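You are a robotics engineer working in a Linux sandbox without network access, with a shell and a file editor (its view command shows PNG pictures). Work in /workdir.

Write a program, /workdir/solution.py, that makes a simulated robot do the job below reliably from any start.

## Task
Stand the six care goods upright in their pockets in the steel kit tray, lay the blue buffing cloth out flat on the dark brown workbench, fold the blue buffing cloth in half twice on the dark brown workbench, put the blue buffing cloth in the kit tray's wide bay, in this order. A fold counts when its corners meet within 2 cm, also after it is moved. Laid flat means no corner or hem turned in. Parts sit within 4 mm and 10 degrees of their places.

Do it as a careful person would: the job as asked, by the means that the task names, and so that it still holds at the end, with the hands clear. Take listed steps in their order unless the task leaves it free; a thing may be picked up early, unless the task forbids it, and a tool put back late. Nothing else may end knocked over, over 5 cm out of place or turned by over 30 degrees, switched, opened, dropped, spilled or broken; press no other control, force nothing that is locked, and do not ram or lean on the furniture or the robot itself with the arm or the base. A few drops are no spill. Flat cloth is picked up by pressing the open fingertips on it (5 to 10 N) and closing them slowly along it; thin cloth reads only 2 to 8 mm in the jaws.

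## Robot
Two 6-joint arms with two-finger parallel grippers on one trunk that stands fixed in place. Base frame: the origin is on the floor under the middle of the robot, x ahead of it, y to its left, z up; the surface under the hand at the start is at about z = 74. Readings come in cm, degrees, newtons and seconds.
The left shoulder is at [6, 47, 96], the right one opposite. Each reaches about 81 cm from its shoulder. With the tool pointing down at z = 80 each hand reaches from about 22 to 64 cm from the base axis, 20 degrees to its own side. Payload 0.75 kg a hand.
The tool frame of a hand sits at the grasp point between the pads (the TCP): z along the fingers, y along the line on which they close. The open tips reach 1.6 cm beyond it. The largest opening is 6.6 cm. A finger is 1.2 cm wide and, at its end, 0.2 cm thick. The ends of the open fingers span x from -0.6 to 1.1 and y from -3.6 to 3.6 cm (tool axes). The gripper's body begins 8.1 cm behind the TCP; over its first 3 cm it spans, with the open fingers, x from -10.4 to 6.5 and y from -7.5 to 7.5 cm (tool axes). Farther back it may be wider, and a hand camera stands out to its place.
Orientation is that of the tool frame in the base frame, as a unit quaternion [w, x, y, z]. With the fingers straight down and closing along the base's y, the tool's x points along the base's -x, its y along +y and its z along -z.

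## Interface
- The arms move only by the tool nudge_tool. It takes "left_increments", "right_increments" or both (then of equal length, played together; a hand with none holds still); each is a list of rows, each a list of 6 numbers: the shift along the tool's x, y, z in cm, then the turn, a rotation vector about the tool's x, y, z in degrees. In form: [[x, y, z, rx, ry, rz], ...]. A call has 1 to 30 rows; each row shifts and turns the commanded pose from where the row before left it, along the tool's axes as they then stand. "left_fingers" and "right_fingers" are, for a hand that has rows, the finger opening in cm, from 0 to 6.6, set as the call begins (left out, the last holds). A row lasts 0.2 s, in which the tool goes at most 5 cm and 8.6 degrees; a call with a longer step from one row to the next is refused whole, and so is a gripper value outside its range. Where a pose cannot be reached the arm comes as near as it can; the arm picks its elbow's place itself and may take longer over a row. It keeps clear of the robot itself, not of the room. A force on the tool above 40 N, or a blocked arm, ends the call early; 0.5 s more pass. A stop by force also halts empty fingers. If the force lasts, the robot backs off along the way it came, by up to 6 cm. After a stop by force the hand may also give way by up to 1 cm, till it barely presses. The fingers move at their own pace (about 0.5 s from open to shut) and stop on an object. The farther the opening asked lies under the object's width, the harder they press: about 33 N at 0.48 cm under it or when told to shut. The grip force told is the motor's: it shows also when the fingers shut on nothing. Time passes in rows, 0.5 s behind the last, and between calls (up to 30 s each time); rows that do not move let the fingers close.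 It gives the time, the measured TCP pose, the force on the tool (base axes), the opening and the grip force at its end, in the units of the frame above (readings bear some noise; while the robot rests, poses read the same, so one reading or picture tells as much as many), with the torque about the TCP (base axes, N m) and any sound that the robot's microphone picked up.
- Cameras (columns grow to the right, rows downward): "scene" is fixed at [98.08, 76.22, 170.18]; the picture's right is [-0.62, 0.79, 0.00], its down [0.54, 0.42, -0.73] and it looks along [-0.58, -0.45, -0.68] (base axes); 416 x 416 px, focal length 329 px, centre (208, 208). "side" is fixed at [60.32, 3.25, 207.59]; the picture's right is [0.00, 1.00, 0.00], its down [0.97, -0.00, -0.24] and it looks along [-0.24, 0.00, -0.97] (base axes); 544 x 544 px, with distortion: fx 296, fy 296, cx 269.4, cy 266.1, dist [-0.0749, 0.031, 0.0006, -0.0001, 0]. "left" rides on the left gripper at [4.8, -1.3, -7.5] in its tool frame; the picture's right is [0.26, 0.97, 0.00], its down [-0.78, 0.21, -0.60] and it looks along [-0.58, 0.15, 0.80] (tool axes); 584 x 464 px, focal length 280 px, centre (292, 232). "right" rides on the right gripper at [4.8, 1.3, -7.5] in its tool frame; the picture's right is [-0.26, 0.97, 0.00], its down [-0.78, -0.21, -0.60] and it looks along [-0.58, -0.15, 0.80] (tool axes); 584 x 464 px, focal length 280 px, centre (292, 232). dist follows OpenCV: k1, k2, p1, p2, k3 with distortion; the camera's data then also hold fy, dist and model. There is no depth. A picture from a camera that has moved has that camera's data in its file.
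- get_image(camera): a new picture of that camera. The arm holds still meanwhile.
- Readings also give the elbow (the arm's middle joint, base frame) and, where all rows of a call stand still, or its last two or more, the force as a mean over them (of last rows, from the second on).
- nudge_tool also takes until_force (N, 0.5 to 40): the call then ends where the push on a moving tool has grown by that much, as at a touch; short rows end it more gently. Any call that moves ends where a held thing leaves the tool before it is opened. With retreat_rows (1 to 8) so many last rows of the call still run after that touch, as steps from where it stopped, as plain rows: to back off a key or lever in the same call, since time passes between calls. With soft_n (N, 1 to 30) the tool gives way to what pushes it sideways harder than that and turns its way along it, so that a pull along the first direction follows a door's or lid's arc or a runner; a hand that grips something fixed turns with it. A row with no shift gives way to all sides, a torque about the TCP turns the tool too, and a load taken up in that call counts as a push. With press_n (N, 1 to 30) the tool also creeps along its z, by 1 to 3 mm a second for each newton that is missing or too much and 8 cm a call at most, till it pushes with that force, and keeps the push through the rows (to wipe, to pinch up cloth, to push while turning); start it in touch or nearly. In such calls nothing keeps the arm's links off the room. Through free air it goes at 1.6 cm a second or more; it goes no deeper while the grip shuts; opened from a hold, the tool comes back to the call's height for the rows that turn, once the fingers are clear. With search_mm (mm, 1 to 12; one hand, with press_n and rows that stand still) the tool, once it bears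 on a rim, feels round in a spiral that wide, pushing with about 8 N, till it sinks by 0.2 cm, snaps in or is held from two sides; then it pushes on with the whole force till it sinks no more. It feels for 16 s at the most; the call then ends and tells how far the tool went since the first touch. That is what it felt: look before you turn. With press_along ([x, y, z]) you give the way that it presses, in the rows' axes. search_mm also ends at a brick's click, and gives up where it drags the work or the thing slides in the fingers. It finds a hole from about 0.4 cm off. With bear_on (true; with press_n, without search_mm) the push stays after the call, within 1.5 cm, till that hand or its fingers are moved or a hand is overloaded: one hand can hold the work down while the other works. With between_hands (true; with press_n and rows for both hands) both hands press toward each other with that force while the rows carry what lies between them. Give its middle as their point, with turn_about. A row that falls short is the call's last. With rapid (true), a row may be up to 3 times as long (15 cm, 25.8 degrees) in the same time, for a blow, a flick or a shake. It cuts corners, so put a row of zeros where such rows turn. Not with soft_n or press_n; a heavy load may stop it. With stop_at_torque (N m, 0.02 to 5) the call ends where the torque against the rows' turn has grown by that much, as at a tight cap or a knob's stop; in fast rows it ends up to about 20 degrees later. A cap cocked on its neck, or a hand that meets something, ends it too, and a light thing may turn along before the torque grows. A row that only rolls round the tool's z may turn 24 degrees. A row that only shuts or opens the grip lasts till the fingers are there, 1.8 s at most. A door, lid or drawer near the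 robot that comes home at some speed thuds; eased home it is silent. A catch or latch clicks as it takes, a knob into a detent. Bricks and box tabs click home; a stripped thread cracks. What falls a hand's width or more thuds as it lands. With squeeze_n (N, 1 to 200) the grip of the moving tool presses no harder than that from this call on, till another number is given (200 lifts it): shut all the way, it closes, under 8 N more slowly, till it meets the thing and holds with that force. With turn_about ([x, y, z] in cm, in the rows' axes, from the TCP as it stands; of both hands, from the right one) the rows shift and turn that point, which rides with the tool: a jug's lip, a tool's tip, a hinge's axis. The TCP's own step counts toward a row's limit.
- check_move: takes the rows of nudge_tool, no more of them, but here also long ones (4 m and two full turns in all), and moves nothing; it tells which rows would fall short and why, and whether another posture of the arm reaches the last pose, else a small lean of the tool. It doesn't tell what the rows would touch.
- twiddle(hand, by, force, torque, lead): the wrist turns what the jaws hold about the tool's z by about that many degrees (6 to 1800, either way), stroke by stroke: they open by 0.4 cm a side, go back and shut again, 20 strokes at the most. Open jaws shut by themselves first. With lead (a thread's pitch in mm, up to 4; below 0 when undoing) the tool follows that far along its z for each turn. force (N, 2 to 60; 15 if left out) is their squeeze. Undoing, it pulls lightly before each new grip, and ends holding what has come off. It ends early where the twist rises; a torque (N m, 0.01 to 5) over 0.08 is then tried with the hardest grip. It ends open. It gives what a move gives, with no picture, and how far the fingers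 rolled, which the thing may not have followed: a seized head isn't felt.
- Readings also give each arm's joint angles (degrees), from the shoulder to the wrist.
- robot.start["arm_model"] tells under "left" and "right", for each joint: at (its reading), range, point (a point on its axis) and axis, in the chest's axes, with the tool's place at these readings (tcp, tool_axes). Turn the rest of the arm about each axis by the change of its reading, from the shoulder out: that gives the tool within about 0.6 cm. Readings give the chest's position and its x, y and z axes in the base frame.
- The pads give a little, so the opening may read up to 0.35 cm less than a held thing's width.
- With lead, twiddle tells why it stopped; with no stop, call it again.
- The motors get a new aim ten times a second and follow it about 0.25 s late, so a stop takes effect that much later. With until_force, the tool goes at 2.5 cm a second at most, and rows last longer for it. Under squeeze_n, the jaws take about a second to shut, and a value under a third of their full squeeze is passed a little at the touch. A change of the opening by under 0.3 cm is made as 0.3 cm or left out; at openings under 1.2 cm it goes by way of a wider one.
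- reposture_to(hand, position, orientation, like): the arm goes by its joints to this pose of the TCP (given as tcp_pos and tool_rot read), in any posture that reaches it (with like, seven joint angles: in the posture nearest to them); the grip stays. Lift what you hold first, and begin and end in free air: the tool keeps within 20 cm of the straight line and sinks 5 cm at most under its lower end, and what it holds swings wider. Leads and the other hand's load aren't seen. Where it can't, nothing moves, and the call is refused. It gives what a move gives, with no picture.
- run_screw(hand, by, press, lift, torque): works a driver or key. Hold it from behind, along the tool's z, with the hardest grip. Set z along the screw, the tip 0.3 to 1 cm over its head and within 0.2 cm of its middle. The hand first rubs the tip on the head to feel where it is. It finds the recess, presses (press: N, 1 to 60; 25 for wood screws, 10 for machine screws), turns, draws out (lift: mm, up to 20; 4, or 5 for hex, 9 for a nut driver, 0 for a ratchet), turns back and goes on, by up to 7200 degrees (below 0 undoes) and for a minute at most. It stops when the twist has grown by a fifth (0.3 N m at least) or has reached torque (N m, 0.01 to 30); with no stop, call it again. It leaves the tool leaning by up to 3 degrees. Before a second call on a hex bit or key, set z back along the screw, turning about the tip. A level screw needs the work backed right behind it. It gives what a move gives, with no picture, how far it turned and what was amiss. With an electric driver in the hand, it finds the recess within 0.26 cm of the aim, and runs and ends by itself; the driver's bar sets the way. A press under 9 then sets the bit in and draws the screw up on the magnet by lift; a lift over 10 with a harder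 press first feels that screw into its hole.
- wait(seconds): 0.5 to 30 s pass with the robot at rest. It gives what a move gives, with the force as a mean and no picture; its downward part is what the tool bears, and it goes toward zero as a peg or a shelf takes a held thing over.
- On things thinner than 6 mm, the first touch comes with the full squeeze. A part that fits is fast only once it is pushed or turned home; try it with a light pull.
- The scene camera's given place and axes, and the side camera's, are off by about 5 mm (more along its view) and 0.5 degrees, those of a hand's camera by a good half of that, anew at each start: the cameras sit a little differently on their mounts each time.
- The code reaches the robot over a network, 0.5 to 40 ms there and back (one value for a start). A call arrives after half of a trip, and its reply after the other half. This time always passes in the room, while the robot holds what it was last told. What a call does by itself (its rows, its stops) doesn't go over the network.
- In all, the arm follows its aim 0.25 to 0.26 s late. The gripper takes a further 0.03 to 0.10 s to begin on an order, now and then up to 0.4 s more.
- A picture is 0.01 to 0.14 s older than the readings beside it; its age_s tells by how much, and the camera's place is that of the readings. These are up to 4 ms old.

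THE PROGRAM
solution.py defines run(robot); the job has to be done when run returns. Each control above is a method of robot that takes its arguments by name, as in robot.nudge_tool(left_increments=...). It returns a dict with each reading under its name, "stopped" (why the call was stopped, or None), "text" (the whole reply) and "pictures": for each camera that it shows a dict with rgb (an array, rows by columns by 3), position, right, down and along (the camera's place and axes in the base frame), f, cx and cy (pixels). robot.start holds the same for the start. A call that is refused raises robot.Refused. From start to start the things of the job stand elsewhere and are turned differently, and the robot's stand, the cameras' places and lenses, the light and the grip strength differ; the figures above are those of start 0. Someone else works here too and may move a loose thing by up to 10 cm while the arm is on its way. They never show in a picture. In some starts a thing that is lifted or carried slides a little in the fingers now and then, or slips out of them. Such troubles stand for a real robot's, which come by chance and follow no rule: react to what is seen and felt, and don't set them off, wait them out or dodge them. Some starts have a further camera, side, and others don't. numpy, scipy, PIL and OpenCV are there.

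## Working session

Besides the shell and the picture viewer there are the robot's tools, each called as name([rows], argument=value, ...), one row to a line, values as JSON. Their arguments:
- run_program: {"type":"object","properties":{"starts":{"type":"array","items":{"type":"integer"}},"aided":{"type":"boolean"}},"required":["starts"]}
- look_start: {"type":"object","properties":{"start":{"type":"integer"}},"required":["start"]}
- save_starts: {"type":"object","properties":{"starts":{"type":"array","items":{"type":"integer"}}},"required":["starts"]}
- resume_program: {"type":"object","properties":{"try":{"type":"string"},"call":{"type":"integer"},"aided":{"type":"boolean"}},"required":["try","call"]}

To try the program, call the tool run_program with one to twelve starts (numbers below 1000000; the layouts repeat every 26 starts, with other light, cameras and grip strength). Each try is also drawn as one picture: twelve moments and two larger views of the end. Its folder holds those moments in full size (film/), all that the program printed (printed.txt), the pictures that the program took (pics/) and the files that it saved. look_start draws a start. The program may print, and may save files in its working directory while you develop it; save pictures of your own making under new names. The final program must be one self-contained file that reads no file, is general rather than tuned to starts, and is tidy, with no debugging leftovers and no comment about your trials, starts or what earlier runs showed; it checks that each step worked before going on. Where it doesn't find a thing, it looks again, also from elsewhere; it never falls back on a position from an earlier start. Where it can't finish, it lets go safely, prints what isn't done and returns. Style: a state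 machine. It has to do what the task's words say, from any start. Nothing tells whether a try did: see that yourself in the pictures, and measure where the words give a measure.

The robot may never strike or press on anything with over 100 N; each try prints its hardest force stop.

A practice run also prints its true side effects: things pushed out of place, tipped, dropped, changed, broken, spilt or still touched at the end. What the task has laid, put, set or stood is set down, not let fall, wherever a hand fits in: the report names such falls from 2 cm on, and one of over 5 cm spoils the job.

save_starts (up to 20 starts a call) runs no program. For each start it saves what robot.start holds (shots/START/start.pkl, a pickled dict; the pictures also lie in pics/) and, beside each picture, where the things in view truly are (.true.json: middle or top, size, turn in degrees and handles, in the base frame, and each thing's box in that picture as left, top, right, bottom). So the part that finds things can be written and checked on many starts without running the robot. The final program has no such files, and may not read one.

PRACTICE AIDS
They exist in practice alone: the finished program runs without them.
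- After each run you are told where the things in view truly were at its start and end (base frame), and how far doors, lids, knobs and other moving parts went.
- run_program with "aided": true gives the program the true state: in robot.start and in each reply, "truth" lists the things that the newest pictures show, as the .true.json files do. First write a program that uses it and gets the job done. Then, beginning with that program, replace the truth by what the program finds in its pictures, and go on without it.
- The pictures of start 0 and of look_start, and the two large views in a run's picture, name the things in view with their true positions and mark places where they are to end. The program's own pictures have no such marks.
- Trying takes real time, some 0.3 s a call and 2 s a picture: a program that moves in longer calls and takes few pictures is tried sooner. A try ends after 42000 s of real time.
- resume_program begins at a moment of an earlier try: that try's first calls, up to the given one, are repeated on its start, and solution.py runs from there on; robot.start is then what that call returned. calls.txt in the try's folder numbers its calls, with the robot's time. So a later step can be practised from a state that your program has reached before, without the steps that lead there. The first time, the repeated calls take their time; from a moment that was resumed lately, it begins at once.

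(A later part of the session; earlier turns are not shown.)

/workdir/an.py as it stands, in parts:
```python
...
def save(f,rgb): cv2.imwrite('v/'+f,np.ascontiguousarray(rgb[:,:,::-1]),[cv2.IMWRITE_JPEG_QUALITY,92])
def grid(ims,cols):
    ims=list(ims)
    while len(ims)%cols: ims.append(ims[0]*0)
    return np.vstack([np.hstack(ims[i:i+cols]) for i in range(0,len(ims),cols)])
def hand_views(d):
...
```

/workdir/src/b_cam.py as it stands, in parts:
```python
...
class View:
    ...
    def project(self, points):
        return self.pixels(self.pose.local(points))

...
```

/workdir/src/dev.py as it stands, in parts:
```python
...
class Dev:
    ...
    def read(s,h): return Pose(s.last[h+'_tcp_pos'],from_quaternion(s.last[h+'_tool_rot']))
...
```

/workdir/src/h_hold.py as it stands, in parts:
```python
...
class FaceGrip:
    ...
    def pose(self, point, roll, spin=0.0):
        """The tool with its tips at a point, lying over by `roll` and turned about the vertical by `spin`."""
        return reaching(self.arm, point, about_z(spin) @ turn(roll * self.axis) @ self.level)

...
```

```bash
cd /workdir; cat an.py | head -60; cat exp/h3.py | head -120
```

```text
import sys,pickle,json,glob,os
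for _f in sorted(glob.glob('/workdir/src/[a-z]_*.py')): exec(compile(open(_f).read(),_f,'exec'))
np.set_printoptions(linewidth=200,suppress=True,precision=2)
def load(d):
    st,log=pickle.load(open(f'runs/{d}/log.pkl','rb'))
    chest=Pose(st['chest position'],np.array(st['chest axes']).T)
    K={h:Kinematics(st['arm_model'][h],chest) for h in('left','right')}
    return st,log,K
def rd(r,h): return Pose(r[h+'_tcp_pos'],from_quaternion(r[h+'_tool_rot']))
def shot(s):
    st=pickle.load(open(f'shots/{s}/start.pkl','rb')); th={}
    for f in sorted(glob.glob(f'shots/{s}/pics/*.true.json')):
        for t in json.load(open(f))['things']: th[(t['name'],tuple(t.get('centre',t.get('top'))))]=t
    return st,list(th.values())
def named(th,n): return [t for t in th if t['name']==n]
def save(f,rgb): cv2.imwrite('v/'+f,np.ascontiguousarray(rgb[:,:,::-1]),[cv2.IMWRITE_JPEG_QUALITY,92])
def grid(ims,cols):
    ims=list(ims)
    while len(ims)%cols: ims.append(ims[0]*0)
    return np.vstack([np.hstack(ims[i:i+cols]) for i in range(0,len(ims),cols)])
def hand_views(d):
    L=pickle.load(open(f'runs/{d}/log.pkl','rb')); out=[]
    fs=sorted([f[:-4] for f in glob.glob(f'runs/{d}/pics/*.png') if f.endswith(('_left.png','_right.png'))],key=lambda f:int(os.path.basename(f).split('_')[0]))
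    fs=fs[-len(L['log']):]
    for e,f in zip(L['log'],fs):
        assert f.endswith(e['side'])
        j=json.load(open(f+'.json')); j['rgb']=cv2.imread(f+'.png')[:,:,::-1]
        v=View(j); v.given=v.pose; v.pose=Pose(*e['pose']); v.q=e['q']; v.e=e; v.bench_tint=e.get('tint',v.bench_tint); v.f=f; v.n=e['n']; v.side=e['side']
        v.tool=v.pose@Pose(*e['mount']).inverse()
        for side in(-1,1): v.hide(v.tool.apply(finger_points(side,e['opening'])),6)
        out.append(v)
    return L,out
TRUE={'bottle':'polish bottle','jar':'wax jar','bar':'buffing bar','block':'scouring block','brush':'hand brush'}
def draw(im,v,t,col=(0,255,255),k=1,off=(0,0)):
    for c,_,px in t.drawn(v): cv2.polylines(im,[np.round(((px+0.5-off)*k-0.5)*16).astype(np.int32)],True,col,1,cv2.LINE_AA,4)
def crop(v,ts,size=260,r=6.0,c=None):
    c=ts[0].middle if c is None else c; p=v.project(c); r=v.focal[0]*r/v.pose.local(c)[2]; k=size/2/r; off=p+0.5-r
    im=cv2.warpAffine(v.rgb,np.array([[k,0,(0.5-off[0])*k-0.5],[0,k,(0.5-off[1])*k-0.5]]),(size,size),flags=cv2.INTER_CUBIC)
    im=(255*(im/255.)**0.75).astype(np.uint8)
    for t in ts: draw(im,v,t,k=k,off=off)
    return im
BASE='/workdir/runs/089_start1/ck_347.pkl'; CALL=347
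def rolled(R0,d,r): return turn(r*np.cross(UP,d))@R0
def lower_tip(p,R,o):
    return Pose(p-R@(FINGERTIP+vec(0,-np.sign(R[2,1])*o/2,0)),R)
def rel(x,tag,O,v,u):
    c=x.cloth(tag); P('ALONG',tag,((c-O)@v).round(1),'across',((c-O)@u).round(1),'z',(c[:,2]-BENCH).round(1),'top',x.t['top_z']); return c
def face_grip(x,a,hem,v,u,k):
    b=x.b; still={a:[[0.0]*6]}; d=-v
    h=Hold2(a,hem+k.get('inside',1.3)*v,heading(v),None,0,6.6,k.get('F',5))
    b.rise(a,80); b.travel(a,a.joints_for(h.tool().shifted(4*UP),h.joints),78,6.6)
    b.move(a,[h.tool().shifted(1.2*UP)],2.5); b.settle([a],0.2)
    for i,o1 in enumerate(k.get('os',(3.3,))):
        if i: b.send(still,6.6)
        b.follow({a:list(np.linspace(a.goal,h.pressing(),5)[1:])},free=False); b.send(still,o1,squeeze_n=200); rel(x,'stroke',hem,v,u)
        b.move(a,[h.tool().shifted(1.0*UP)],1.0,o1+0.5,free=False)
    b.move(a,[tips_at(hem-3*v+3*UP,pointing_down(heading(v),25))],2.0,6.6,free=False); b.look(a); rel(x,'arch',hem,v,u)
    R0=pointing_down(heading(v)-90); R1=rolled(R0,d,k.get('roll',50)); o=k.get('o',4.0); deep=k.get('deep',2.0); up=k.get('up',0.9)
    b.move(a,[tips_at(hem-3*v+5*UP,R0),lower_tip(hem-2*v+1.5*UP,R1,o),lower_tip(hem-1.5*v+0.5*UP,R1,o)],2.5,o); b.settle([a],0.2); z0=k.get('z0',-0.1)
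    b.move(a,[lower_tip(hem-1*v+z0*UP,R1,o),lower_tip(hem+0.8*v+z0*UP,R1,o),lower_tip(hem+deep*v+up*UP,R1,o)],0.6,free=False); b.look(a); rel(x,'in',hem,v,u)
    b.follow({a:a.line([lower_tip(hem+deep*v+(up+0.3)*UP,R1,0)],1,3)},0.0,free=False); rel(x,'shut %.2f'%a.opening,hem,v,u)
    return R0
def experiment(job):
    x=X(job); L,R=x.L,x.R; b=x.b; k=variant(); still={R:[[0.0]*6]}
    c=x.cloth('strip')+vec(0,0.3,0); A,B=on_bench((c[0]+c[1])/2),on_bench((c[2]+c[3])/2); v=unit(B-A); u=-np.cross(v,UP); inset=k.get('inset',7.5); hem=A-inset*u; deep=k.get('deep',2.0)
    R0=face_grip(x,R,hem,v,u,k); pose=lambda p,r:reaching(R,p,rolled(R0,-v,r))
    G=hem-k.get('drag',26)*v+3*u; b.move(R,[pose(hem+4*UP,50),pose(G+8*UP,45)],2.5,free=False)
    c=rel(x,'dragged',tip(R),v,u)+vec(0,0.3,0); B=on_bench((c[2]+c[3])/2); v2=unit(B-on_bench(tip(R)+inset*u)); u2=-np.cross(v2,UP); T=B-inset*u2; F=T-19.35*v2; r=19.35-deep-k.get('slack',1.4); end=k.get('end',-45)
    if k.get('stop'): return
    sw=k.get('swing',0); ac=k.get('across',0)
    way=[pose(F+r*(-np.cos(t)*v2+np.sin(t)*UP)+0.3*UP+u2*(ac+sw)*min(1,np.degrees(t)/130),np.clip(90-k.get('lead',0)-np.degrees(t),end,45)) for t in np.radians(np.linspace(35,160,11))]
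    way+=[pose(F+(r-0.3)*v2+3.0*UP+u2*(ac+0.8*sw),end),pose(F+r*v2+k.get('low',1.8)*UP+u2*ac,end)]
    b.move(R,way[:5],2.0,free=False); b.look(R); rel(x,'mid',T,v2,u2); b.move(R,way[5:],2.0,free=False); rel(x,'down',T,v2,u2); b.look(R)
    b.follow({R:R.line([way[-1].shifted(0.5*UP)],1,2)},2.0,free=False); b.move(R,[pose(T+0.5*v2+2.5*UP,end),pose(T+1*v2+10*UP,0)],1.5,free=False)
    rel(x,'free',T,v2,u2); result(x,'two'); overview(x,R,T-9*v,(26,30,34)); keep(job,'quarter')
```

```bash
cd /workdir; cat > t1.py <<'E'
exec(open('an.py').read())
L,V=hand_views('121_start16')
vs=[v for v in V if v.n>=805 and v.n<=865]
print([(v.n,v.side,v.e.get('tag')) for v in vs])
ims=[]
for v in vs:
    if v.e.get('tag') or v.n>=860:
        im=(255*(v.rgb/255.)**0.7).astype(np.uint8).copy(); cv2.putText(im,'%d %s'%(v.n,v.e.get('tag')),(5,25),0,0.8,(255,255,0),2); ims.append(cv2.resize(im,None,fx=0.8,fy=0.8))
save('a.jpg',grid(ims,4))
E
python3 t1.py
```

```text
[(807, 'right', None), (809, 'right', None), (819, 'right', 'arch'), (821, 'right', 'in'), (823, 'right', 'shut 0.15'), (829, 'right', None), (831, 'right', None), (833, 'right', None), (836, 'right', None), (838, 'right', None), (848, 'right', 'arch'), (850, 'right', 'in'), (852, 'right', 'shut 0.22'), (854, 'right', 'mid'), (856, 'right', 'down'), (859, 'right', 'free'), (862, 'right', None), (864, 'right', None)]
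```

View /workdir/v/a.jpg

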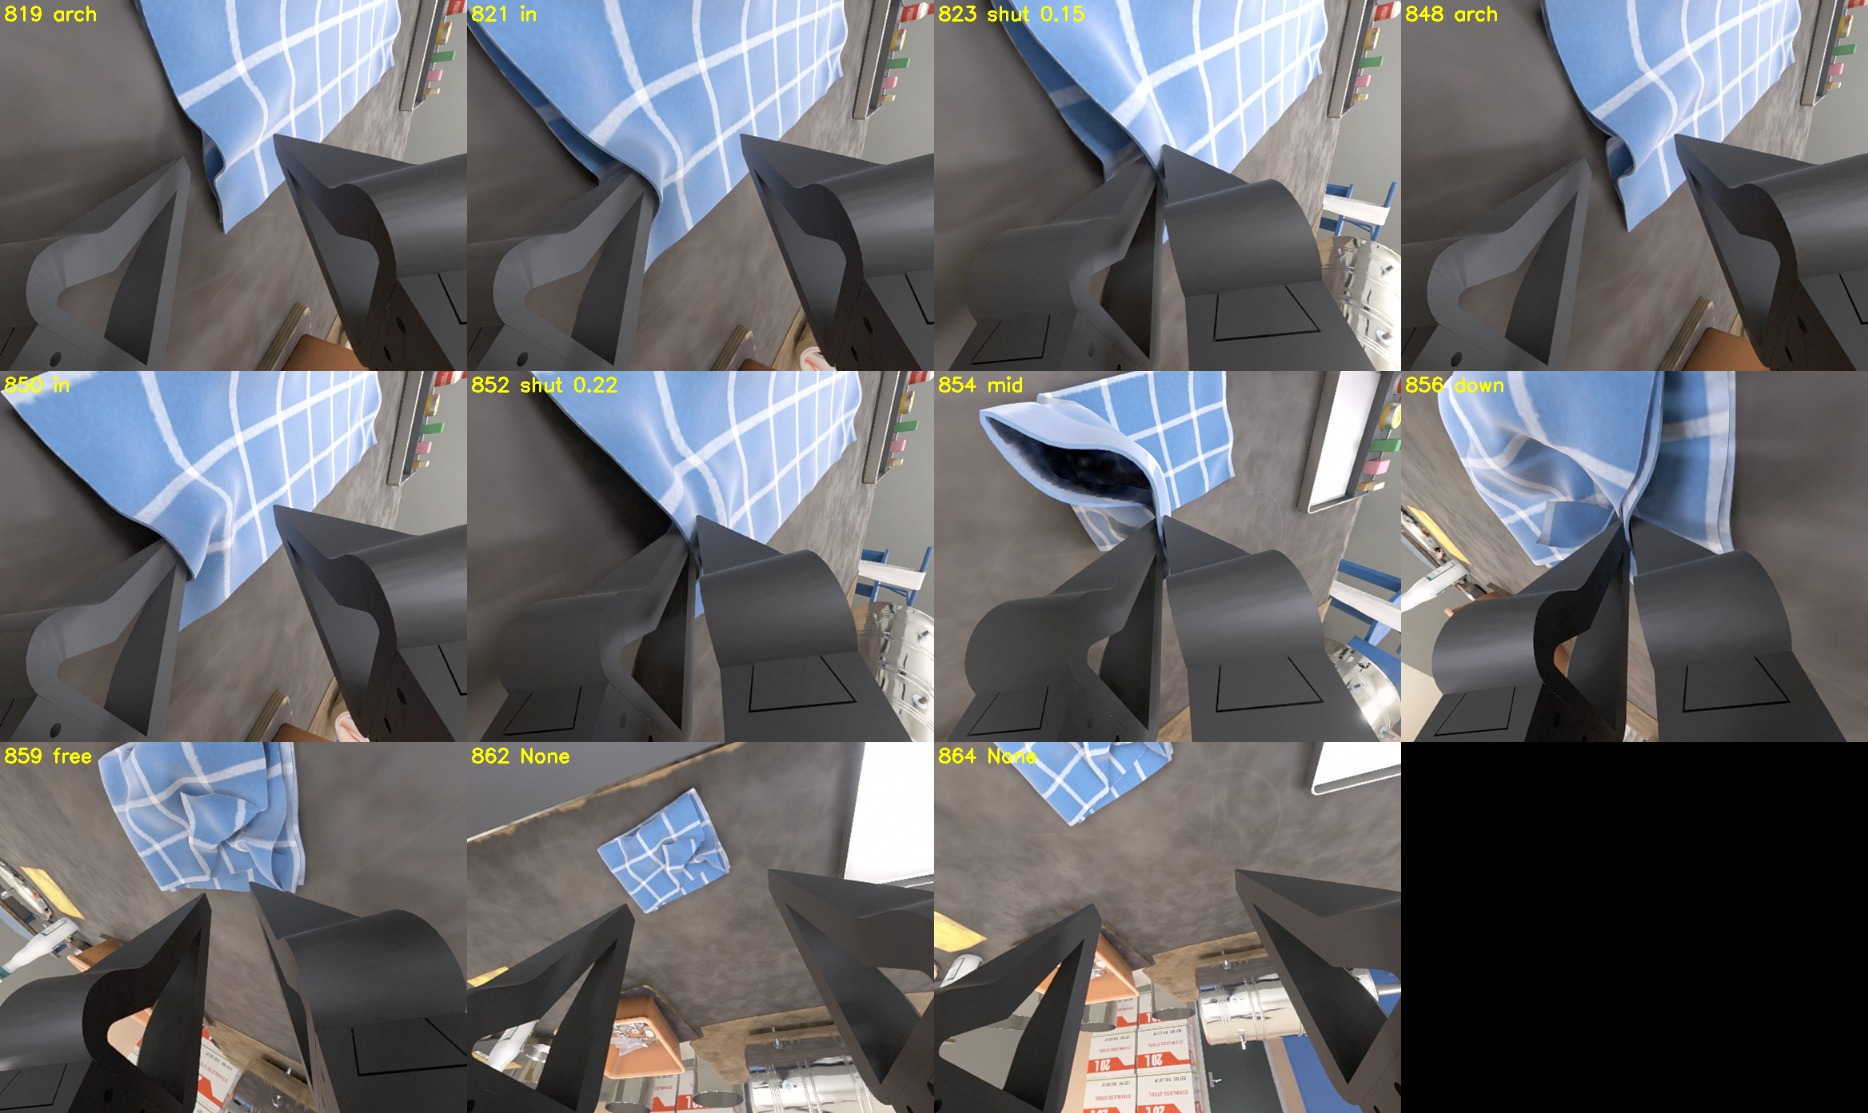

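```bash
cd /workdir; cat > t1.py <<'E'
exec(open('an.py').read())
L,V=hand_views('121_start16')
ims=[]
for v in V:
    if v.n in(799,801,802,803,804,807,809,836,838):
        t=[t for t in v.e['truth'] if 'blue' in t['name']]
        if not t: continue
        c=np.array(t[0]['own_corners']); print(v.n,v.side,c.round(1).tolist(),v.pose.p)
        im=(255*(v.rgb/255.)**0.7).astype(np.uint8).copy()
        for p in v.project(c): cv2.circle(im,tuple(np.round(p).astype(int).tolist()),3,(255,0,0),1)
        cv2.putText(im,'%d'%(v.n),(5,25),0,0.8,(255,255,0),2); ims.append(im)
save('a.jpg',grid(ims,3))
E
python3 t1.py; grep -h "ALONG stroke\|ALONG arch\|ALONG shut\|ALONG in" runs/10[3-8]_start1/out.txt | cut -c1-150
```

```text
802 right [[34.8, -3.8, 74.6], [35.2, -4.2, 75.3], [43.7, -42.3, 74.3], [42.7, -42.5, 74.1]] [ 24.45 -40.33 113.43]
804 right [[34.8, -3.8, 74.6], [35.2, -4.2, 75.3], [43.7, -42.3, 74.3], [42.7, -42.5, 74.1]] [ 24.44 -20.49 113.54]
807 right [[34.8, -3.8, 74.6], [35.2, -4.2, 75.3], [43.7, -42.3, 74.3], [42.7, -42.5, 74.1]] [32.28 -6.02 92.85]
809 right [[34.8, -3.8, 74.6], [35.2, -4.2, 75.3], [43.7, -42.3, 74.3], [42.7, -42.5, 74.1]] [ 40.01 -45.35  93.65]
836 right [[35.0, -4.3, 74.6], [35.4, -4.7, 75.3], [43.6, -42.8, 74.4], [42.9, -42.7, 74.1]] [32.51 -6.65 93.08]
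838 right [[35.0, -4.3, 74.6], [35.4, -4.7, 75.3], [43.6, -42.8, 74.4], [42.9, -42.7, 74.1]] [ 39.7  -46.23  93.7 ]
[354 473s] ALONG stroke [-0.5 -0.4 38.9 38.9] across [4.8 5.6 7.6 7. ] z [0.3 0.2 0.8 0.1] top 76.2
[358 475s] ALONG arch [-0.5 -0.4 38.9 39. ] across [5.7 6.7 7.6 7. ] z [0.3 0.1 0.8 0.1] top 76.1
[363 483s] ALONG in [-0.3 -0.3 38.9 39. ] across [5.3 6.4 7.6 7. ] z [0.6 0.1 0.8 0.1] top 76.8
[365 484s] ALONG shut 0.22 [-0.4 -0.4 38.9 39. ] across [5.9 7.  7.6 7. ] z [1.3 0.6 0.8 0.1] top 76.5
[354 474s] ALONG stroke [-0.5 -0.4 38.9 38.9] across [4.6 5.3 7.6 7. ] z [0.3 0.1 0.8 0.1] top 76.2
[358 477s] ALONG arch [-0.5 -0.4 38.9 38.9] across [5.6 6.7 7.6 7. ] z [0.3 0.1 0.8 0.1] top 76.0
[363 485s] ALONG in [-0.3 -0.3 38.9 38.9] across [5.3 6.4 7.6 7. ] z [0.5 0.1 0.8 0.1] top 76.7
[365 486s] ALONG shut 0.25 [-0.3 -0.3 38.9 38.9] across [5.8 7.  7.6 7. ] z [1.7 0.9 0.8 0.1] top 76.5
[354 474s] ALONG stroke [-0.4 -0.3 38.9 39. ] across [4.6 5.3 7.6 7. ] z [0.2 0.1 0.8 0.1] top 76.2
[358 476s] ALONG arch [-0.4 -0.3 38.9 39. ] across [5.6 6.7 7.6 7. ] z [0.3 0.1 0.8 0.1] top 75.9
[363 484s] ALONG in [-0.3 -0.2 38.9 39. ] across [5.2 6.5 7.6 7. ] z [0.5 0.1 0.8 0.1] top 76.6
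[365 485s] ALONG shut 0.25 [-0.3 -0.3 38.9 39. ] across [5.6 7.  7.6 7. ] z [1.5 0.4 0.8 0.1] top 76.6
[354 474s] ALONG stroke [-0.4 -0.3 38.9 39. ] across [4.6 5.3 7.6 7. ] z [0.2 0.1 0.8 0.1] top 76.2
[358 476s] ALONG arch [-0.4 -0.3 38.9 39. ] across [5.6 6.7 7.6 7. ] z [0.3 0.1 0.8 0.1] top 75.9
[363 484s] ALONG in [-0.3 -0.2 38.9 39. ] across [5.2 6.5 7.6 7. ] z [0.5 0.1 0.8 0.1] top 76.6
[365 485s] ALONG shut 0.27 [-0.2 -0.4 38.9 39. ] across [5.6 7.  7.6 7. ] z [1.5 0.5 0.8 0.1] top 76.6
[354 474s] ALONG stroke [-0.5 -0.4 38.9 39. ] across [4.6 5.4 7.6 7. ] z [0.3 0.1 0.8 0.1] top 76.3
[358 476s] ALONG arch [-0.4 -0.3 38.9 39. ] across [5.6 6.7 7.6 7. ] z [0.3 0.1 0.8 0.1] top 76.2
[363 484s] ALONG in [-0.3 -0.3 38.9 39. ] across [5.3 6.4 7.6 7. ] z [0.6 0.1 0.8 0.1] top 76.6
[365 485s] ALONG shut 0.27 [-0.3 -0.3 38.9 39. ] across [5.6 7.1 7.6 7. ] z [1.9 1.  0.8 0.1] top 76.5
[354 474s] ALONG stroke [-0.5 -0.3 38.9 38.9] across [4.  4.9 7.2 6.5] z [0.2 0.1 0.8 0.1] top 76.8
[358 476s] ALONG arch [-0.4 -0.3 38.9 38.9] across [5.5 6.4 7.1 6.5] z [0.2 0.1 0.8 0.1] top 76.2
[363 484s] ALONG in [-0.3 -0.3 38.9 38.9] across [5.3 6.2 7.1 6.5] z [0.4 0.1 0.8 0.1] top 76.8
[365 485s] ALONG shut 0.25 [-0.4 -0.5 38.8 38.9] across [5.9 7.  7.1 6.5] z [1.8 1.1 0.8 0.1] top 76.6
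```

View /workdir/v/a.jpg

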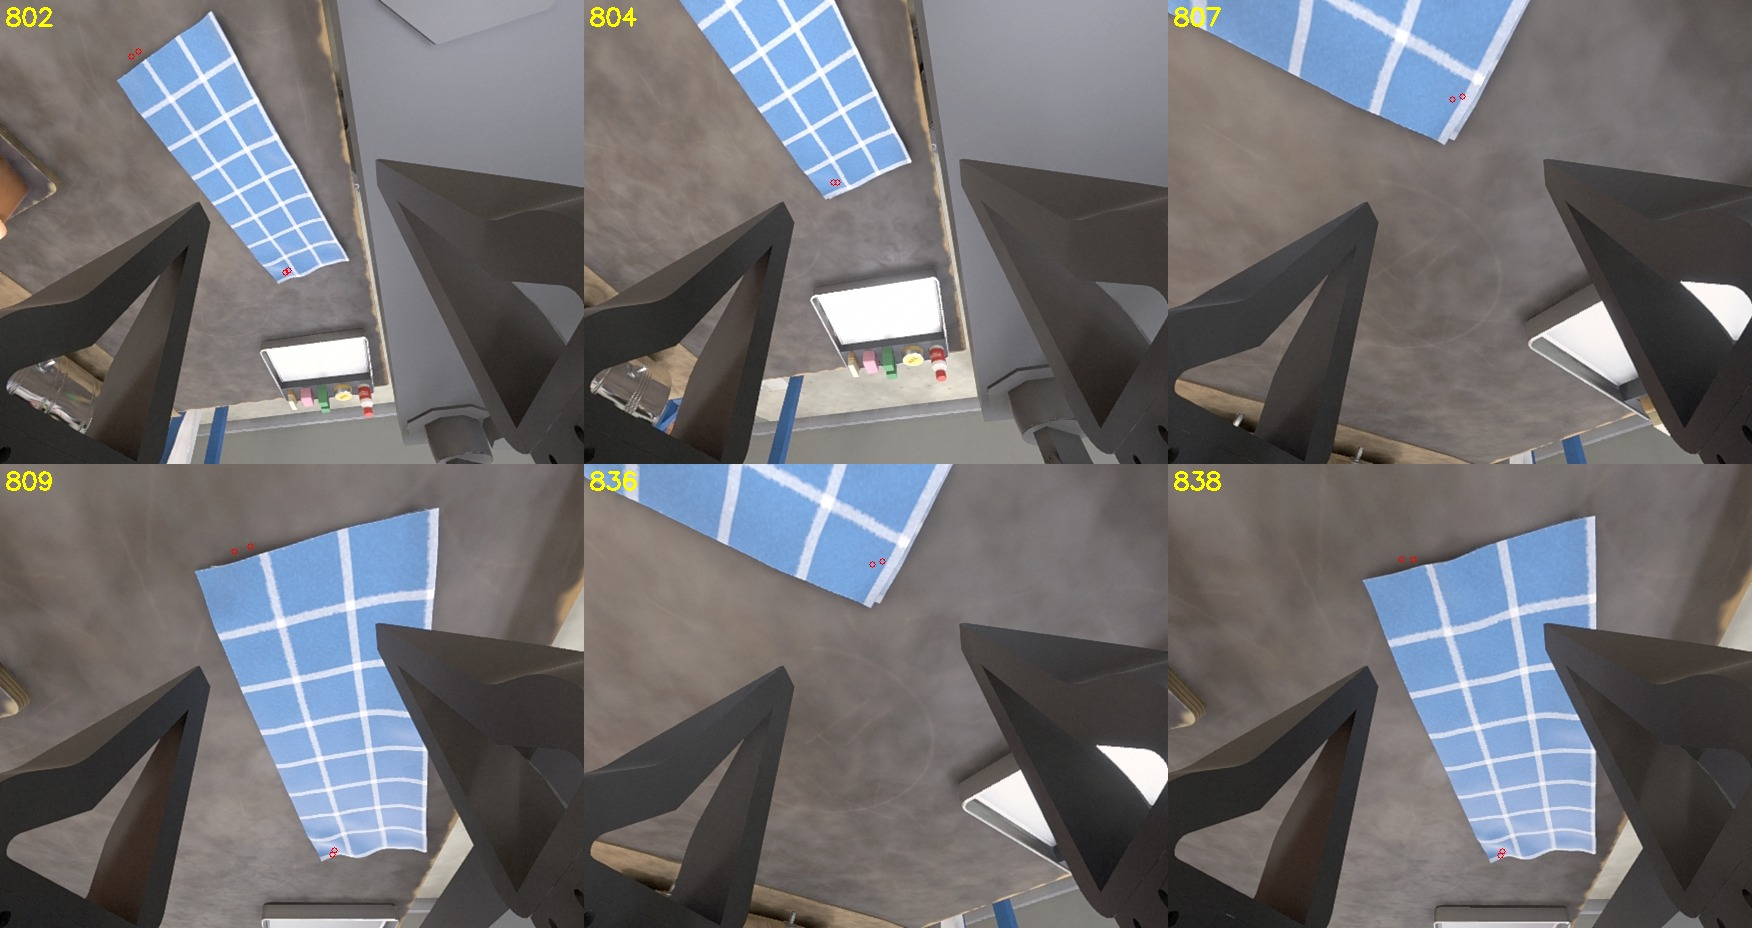

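```bash
cd /workdir; for s in 15 16 27 50; do echo "== $s"; grep -v "EXTRA\|why\|KEPT\|shape\|views" runs/121_start$s/out.txt | awk '/TRUE|SPREAD|PULL/{f=1} f' | grep -B3 "TROUBLE" | cut -c1-130 | head -36; done; grep -n "def pinch" -A16 exp/cx.py | head -60
```

```text
== 15
[199 280s]   DIP [-0.19 -0.14 -0.02  0.26  0.08 -0.36] [-0.3  1.5 11.3]
[201 285s]   held 0.94 0.96 [-0.18 -0.01 -1.05  0.52  3.86 -0.1 ] 2.09
[201 285s]   UPRIGHT [ 0.24  0.07 -0.84  0.41 -3.83  0.36] [-1.3  0.8 -0.2]
[202 286s] TROUBLE seat the bar does not go into its pocket
[204 287s]   held 0.98 1.00 [ 0.38  0.03  0.97 -0.62 -0.59  0.17] 2.09
[205 291s] STOPPED nudge_tool stopped in row 16 (left hand): the held thing left the tool; the commanded pose is now the measured 
[206 292s] TROUBLE carry stopped in row 16 (left hand): the held thing left the tool; the commanded pose is now the measured one
--
[228 323s]   gripped 3.0 18.2 [ 0.09 -0.13  0.34 -0.14 -0.38  0.24]
[230 325s]   held 0.89 0.96 [-0.13  0.18  1.97 -1.64 -0.08  0.02] 2.98
[231 329s] STOPPED nudge_tool stopped in row 18 (left hand): the held thing left the tool; the commanded pose is now the measured 
[232 330s] TROUBLE carry stopped in row 18 (left hand): the held thing left the tool; the commanded pose is now the measured one
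--
[334 447s]   held 0.97 1.00 [ -1.18  -0.05  -2.49   0.59 -29.46   0.82] 2.11
[337 457s]   held 0.99 1.00 [ 0.04  0.01 -0.01  0.11  0.86 -0.18] 2.11
[338 459s] STOPPED nudge_tool stopped in row 6 (left hand): the force on the tool passed its limit at 57 N (the readings are from 
[339 460s] TROUBLE set_down stopped in row 6 (left hand): the force on the tool passed its limit at 57 N (the readings are from af
[341 461s]   held 0.99 1.00 [-0.01 -0.01  0.01  0.2  -0.15  0.04] 2.11
[341 461s] TROUBLE put_aside there is no place to stand the bar
[343 465s]   held 0.99 1.00 [-0.    0.    0.    0.14 -0.01 -0.06] 2.11
[343 465s] TROUBLE put_aside there is no place to stand the bar
[345 469s]   held 0.99 1.00 [-0.    0.01  0.    0.02 -0.14 -0.05] 2.11
[345 469s] TROUBLE put_aside there is no place to stand the bar
[347 473s]   held 0.99 1.00 [-0.    0.    0.   -0.01 -0.05 -0.03] 2.11
[347 473s] TROUBLE put_aside there is no place to stand the bar
[349 477s]   held 0.99 1.00 [ 0.    0.    0.    0.04  0.01 -0.05] 2.11
[349 477s] TROUBLE put_aside there is no place to stand the bar
[351 481s]   held 0.99 1.00 [ 0.    0.   -0.   -0.06  0.07 -0.03] 2.11
[351 481s] TROUBLE put_aside there is no place to stand the bar
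[353 485s]   held 0.99 1.00 [-0.    0.    0.    0.01 -0.13 -0.02] 2.11
[353 485s] TROUBLE put_aside there is no place to stand the bar
[355 489s]   held 0.99 1.00 [-0.    0.   -0.    0.03 -0.01 -0.02] 2.11
[355 489s] TROUBLE put_aside there is no place to stand the bar
[357 493s]   held 0.99 1.00 [ 0.    0.   -0.   -0.04 -0.01 -0.05] 2.11
[357 493s] TROUBLE put_aside there is no place to stand the bar
[359 497s]   held 0.99 1.00 [ 0.01 -0.   -0.   -0.    0.14 -0.02] 2.09
== 16
[349 505s] TRUE decide open 0.18 top 79.6 [[37.7, -18.6, 0.2], [46.4, -13.1, 0.1], [37.7, -19.7, 3.5], [23.6, -9.4, 0.1]] gaps [ 3
[349 505s] VERDICT spread
[349 505s] SPREAD area 200 []
[349 505s] TROUBLE cramped [ 34.47 -13.71  74.  ]
--
[368 543s] TRUE decide open 0.45 top 77.5 [[52.7, -13.3, 0.1], [59.0, -8.9, 0.1], [33.7, -16.4, 0.2], [24.2, -10.9, 0.1]] gaps [ 7
[368 543s] VERDICT spread
[368 543s] SPREAD area 523 [(3.5, array([21., -6.]), array([ 51., -22.])), (5.2, array([21., -8.]), array([ 51., -22.])), (6.8, ar
[368 543s] TROUBLE cramped [40.1  -7.22 74.  ]
--
[531 839s]   pinched right 0.0
[534 842s]   pressed right lean 0.0 [-0.1 -0.1  0. ] F 1.0
[538 850s]   pinched right 0.0
[538 850s] TROUBLE spread the right hand does not get hold of the cloth
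--
[819 1372s] TRUE arch in [39.4 38.9  0.1  0.2] side [5.7 6.  4.7 3.9] z [0.6 1.3 0.3 0.1] top 75.8 max 39.3
[821 1374s] TRUE in in [39.4 38.9  0.2  0.3] side [5.7 6.  4.8 3.9] z [0.6 1.3 0.6 0.1] top 77.2 max 39.3
[823 1375s] TRUE shut 0.15 in [39.4 38.9  0.2  0.3] side [5.7 6.  5.  4.1] z [0.6 1.3 1.3 0.1] top 77.3 max 39.2
[825 1379s] TROUBLE fold_again the fingers do not hold all the layers
== 27
[308 405s]   pressed right lean 12.0 [0.  0.3 0.5] F 9.7
[312 409s]   pinched right 0.19
[314 415s]   offset [-0.17 -1.1 ] misfit 5.9 cloth 22
[314 415s] TROUBLE spread the left hand does not reach the cloth
--
[414 590s]   offset [-0.57 -1.55] misfit 1.6 cloth 28
[420 595s]   pressed left lean 0.0 [-0.1  0.1  0. ] F 10.9
[422 598s] STOPPED nudge_tool stopped in row 1 (left hand): the held thing left the tool; the commanded pose is now the measured o
[423 598s] TROUBLE spread stopped in row 1 (left hand): the held thing left the tool; the commanded pose is now the measured one
--
[447 642s]   offset [-0.47 -1.02] misfit 1.0 cloth 31
[449 644s]   pressed left lean 0.0 [0.1 0.  0. ] F 12.2
[451 647s] STOPPED nudge_tool stopped in row 1 (left hand): the held thing left the tool; the commanded pose is now the measured o
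[452 648s] TROUBLE spread stopped in row 1 (left hand): the held thing left the tool; the commanded pose is now the measured one
--
[785 1259s]   offset [-0.68  1.03] misfit 1.1 cloth 29
[789 1264s]   pressed right lean 0.0 [-0.3 -0.2 -0. ] F 19.2
[791 1266s] STOPPED nudge_tool stopped in row 1 (right hand): the held thing left the tool; the commanded pose is now the measured
[792 1267s] TROUBLE spread stopped in row 1 (right hand): the held thing left the tool; the commanded pose is now the measured one
== 50
[421 602s]   offset [-0.16 -0.04] misfit 0.3 cloth 30
[423 605s]   pressed right lean 0.0 [-0.2 -0.2  0.3] F 20.0
[425 608s] STOPPED nudge_tool stopped in row 1 (right hand): the held thing left the tool; the commanded pose is now the measured 
[426 608s] TROUBLE spread stopped in row 1 (right hand): the held thing left the tool; the commanded pose is now the measured one
--
[476 690s]   pressed right lean 0.0 [-0.  -0.1  0.4] F 16.5
[480 699s]   pinched right 0.28
[482 706s]   offset [ 0.47 -2.1 ] misfit 5.4 cloth 21
[482 706s] TROUBLE spread the left hand does not reach the cloth
[493 725s] TRUE decide open 0.45 top 77.2 [[66.4, -27.0, 0.1], [41.1, -29.1, 1.2], [55.3, -12.5, 0.1], [58.2, 4.2, 0.1]] gaps [16.
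[493 725s] VERDICT spread
[493 725s] SPREAD area 526 [(5.3, array([ 41., -29.]), array([66., -1.])), (5.5, array([ 41., -29.]), array([65., -3.])), (7.7, ar
[493 725s] TROUBLE cramped [ 59.2  -16.64  74.  ]
[493 725s] PULL [array([64.4,  4.4, 74. ])] left [43. -7.] -1
[496 737s]   offset [ 0.08 -1.28] misfit 4.4 cloth 26
[496 737s] TROUBLE pull the left hand does not reach the cloth
[504 753s] TRUE decide open 0.45 top 77.2 [[66.4, -27.0, 0.1], [41.1, -29.1, 1.2], [55.3, -12.5, 0.1], [58.2, 4.2, 0.1]] gaps [16.
[504 753s] VERDICT spread
[504 753s] SPREAD area 529 [(6.2, array([ 41., -29.]), array([66., -2.])), (7.3, array([58.,  5.]), array([ 66., -27.])), (7.8, ar
[504 753s] TROUBLE cramped [ 59.22 -16.66  74.  ]
--
[657 1038s]   pinched right 0.0
[663 1043s]   pressed right lean 0.0 [0.7 0.1 2.1] F 25.8
[667 1047s]   pinched right 0.0
[667 1047s] TROUBLE spread the right hand does not get hold of the cloth
--
[719 1136s]   offset [ 0.11 -0.02] misfit 0.7 cloth 32
[723 1141s]   pressed right lean 0.0 [-0.1 -0.   0.3] F 20.2
[725 1143s] STOPPED nudge_tool stopped in row 1 (right hand): the held thing left the tool; the commanded pose is now the measured
[726 1144s] TROUBLE spread stopped in row 1 (right hand): the held thing left the tool; the commanded pose is now the measured one
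26:    def pinch_pose(s,arm,point,closing,free=0,quiet=False):
27-        best=None
28-        for d in sorted(range(-free,free+1,10),key=abs):
29-            for side in (90,-90):
30-                yaw=closing+d+side; out=heading(point-arm.shoulder)
31-                for lean in range(0,50,4):
32-                    lean*=np.sign(np.cos(np.radians(yaw-out)))
33-                    pose=tip_pose(point,pointing_down(yaw,lean)); q=arm.joints_for(pose,np.zeros(6))
34-                    if q is not None and q[2]>28 and q[1]<67 and arm.joints_for(pose.shifted(8*UP),q) is not None:
35-                        cost=abs(lean)+abs(d)/2+abs(wrap(yaw-out))/10
36-                        if best is None or cost<best[0]: best=(cost,pose,q,yaw,lean)
37-                        break
38-        s.yaw[arm]=best[3]
39-        if not quiet: P('  pinch pose',arm.side,point,'yaw',round(best[3]),'lean',best[4])
40-        return best[1:3]
41:    def pinch(s,what,opening=3.5,force=8.0,squeeze=60,look=True):
42-        """what: {arm:(point,closing,free)}"""
43-        b=s.b; poses={}
44-        for arm,(point,closing,free) in what.items():
45-            pose,q=s.pinch_pose(arm,vec(*point[:2],BENCH),closing,free); poses[arm]=pose
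46-            b.rise(arm,80); b.travel(arm,arm.joints_for(pose.shifted(8*UP),q),81,opening)
47-        b.move_both({a:[p.shifted(1.5*UP)] for a,p in poses.items()},2.0)
48-        b.settle(list(poses),0.3)
49-        soft={a:softness(a) for a in poses}; depth={a:force*soft[a]-0.2 for a in poses}
50-        b.move_both({a:[p.shifted(-depth[a]*UP)] for a,p in poses.items()},0.5,free=False)
51-        for k in range(2):
52-            if all(abs(a.force[2]-force)<3 for a in poses): break
53-            P('  adjust',[(a.side,a.force[2],round(soft[a],3),tip(a)[2].round(2)) for a in poses])
54-            for a in poses: depth[a]+=(force-a.force[2])*soft[a]*0.8*(abs(a.force[2]-force)>2)
55-            b.move_both({a:[p.shifted(-depth[a]*UP)] for a,p in poses.items()},0.5,free=False)
56-        for a in poses:
57-            P('  pressed',a.side,tip(a),a.force)
```

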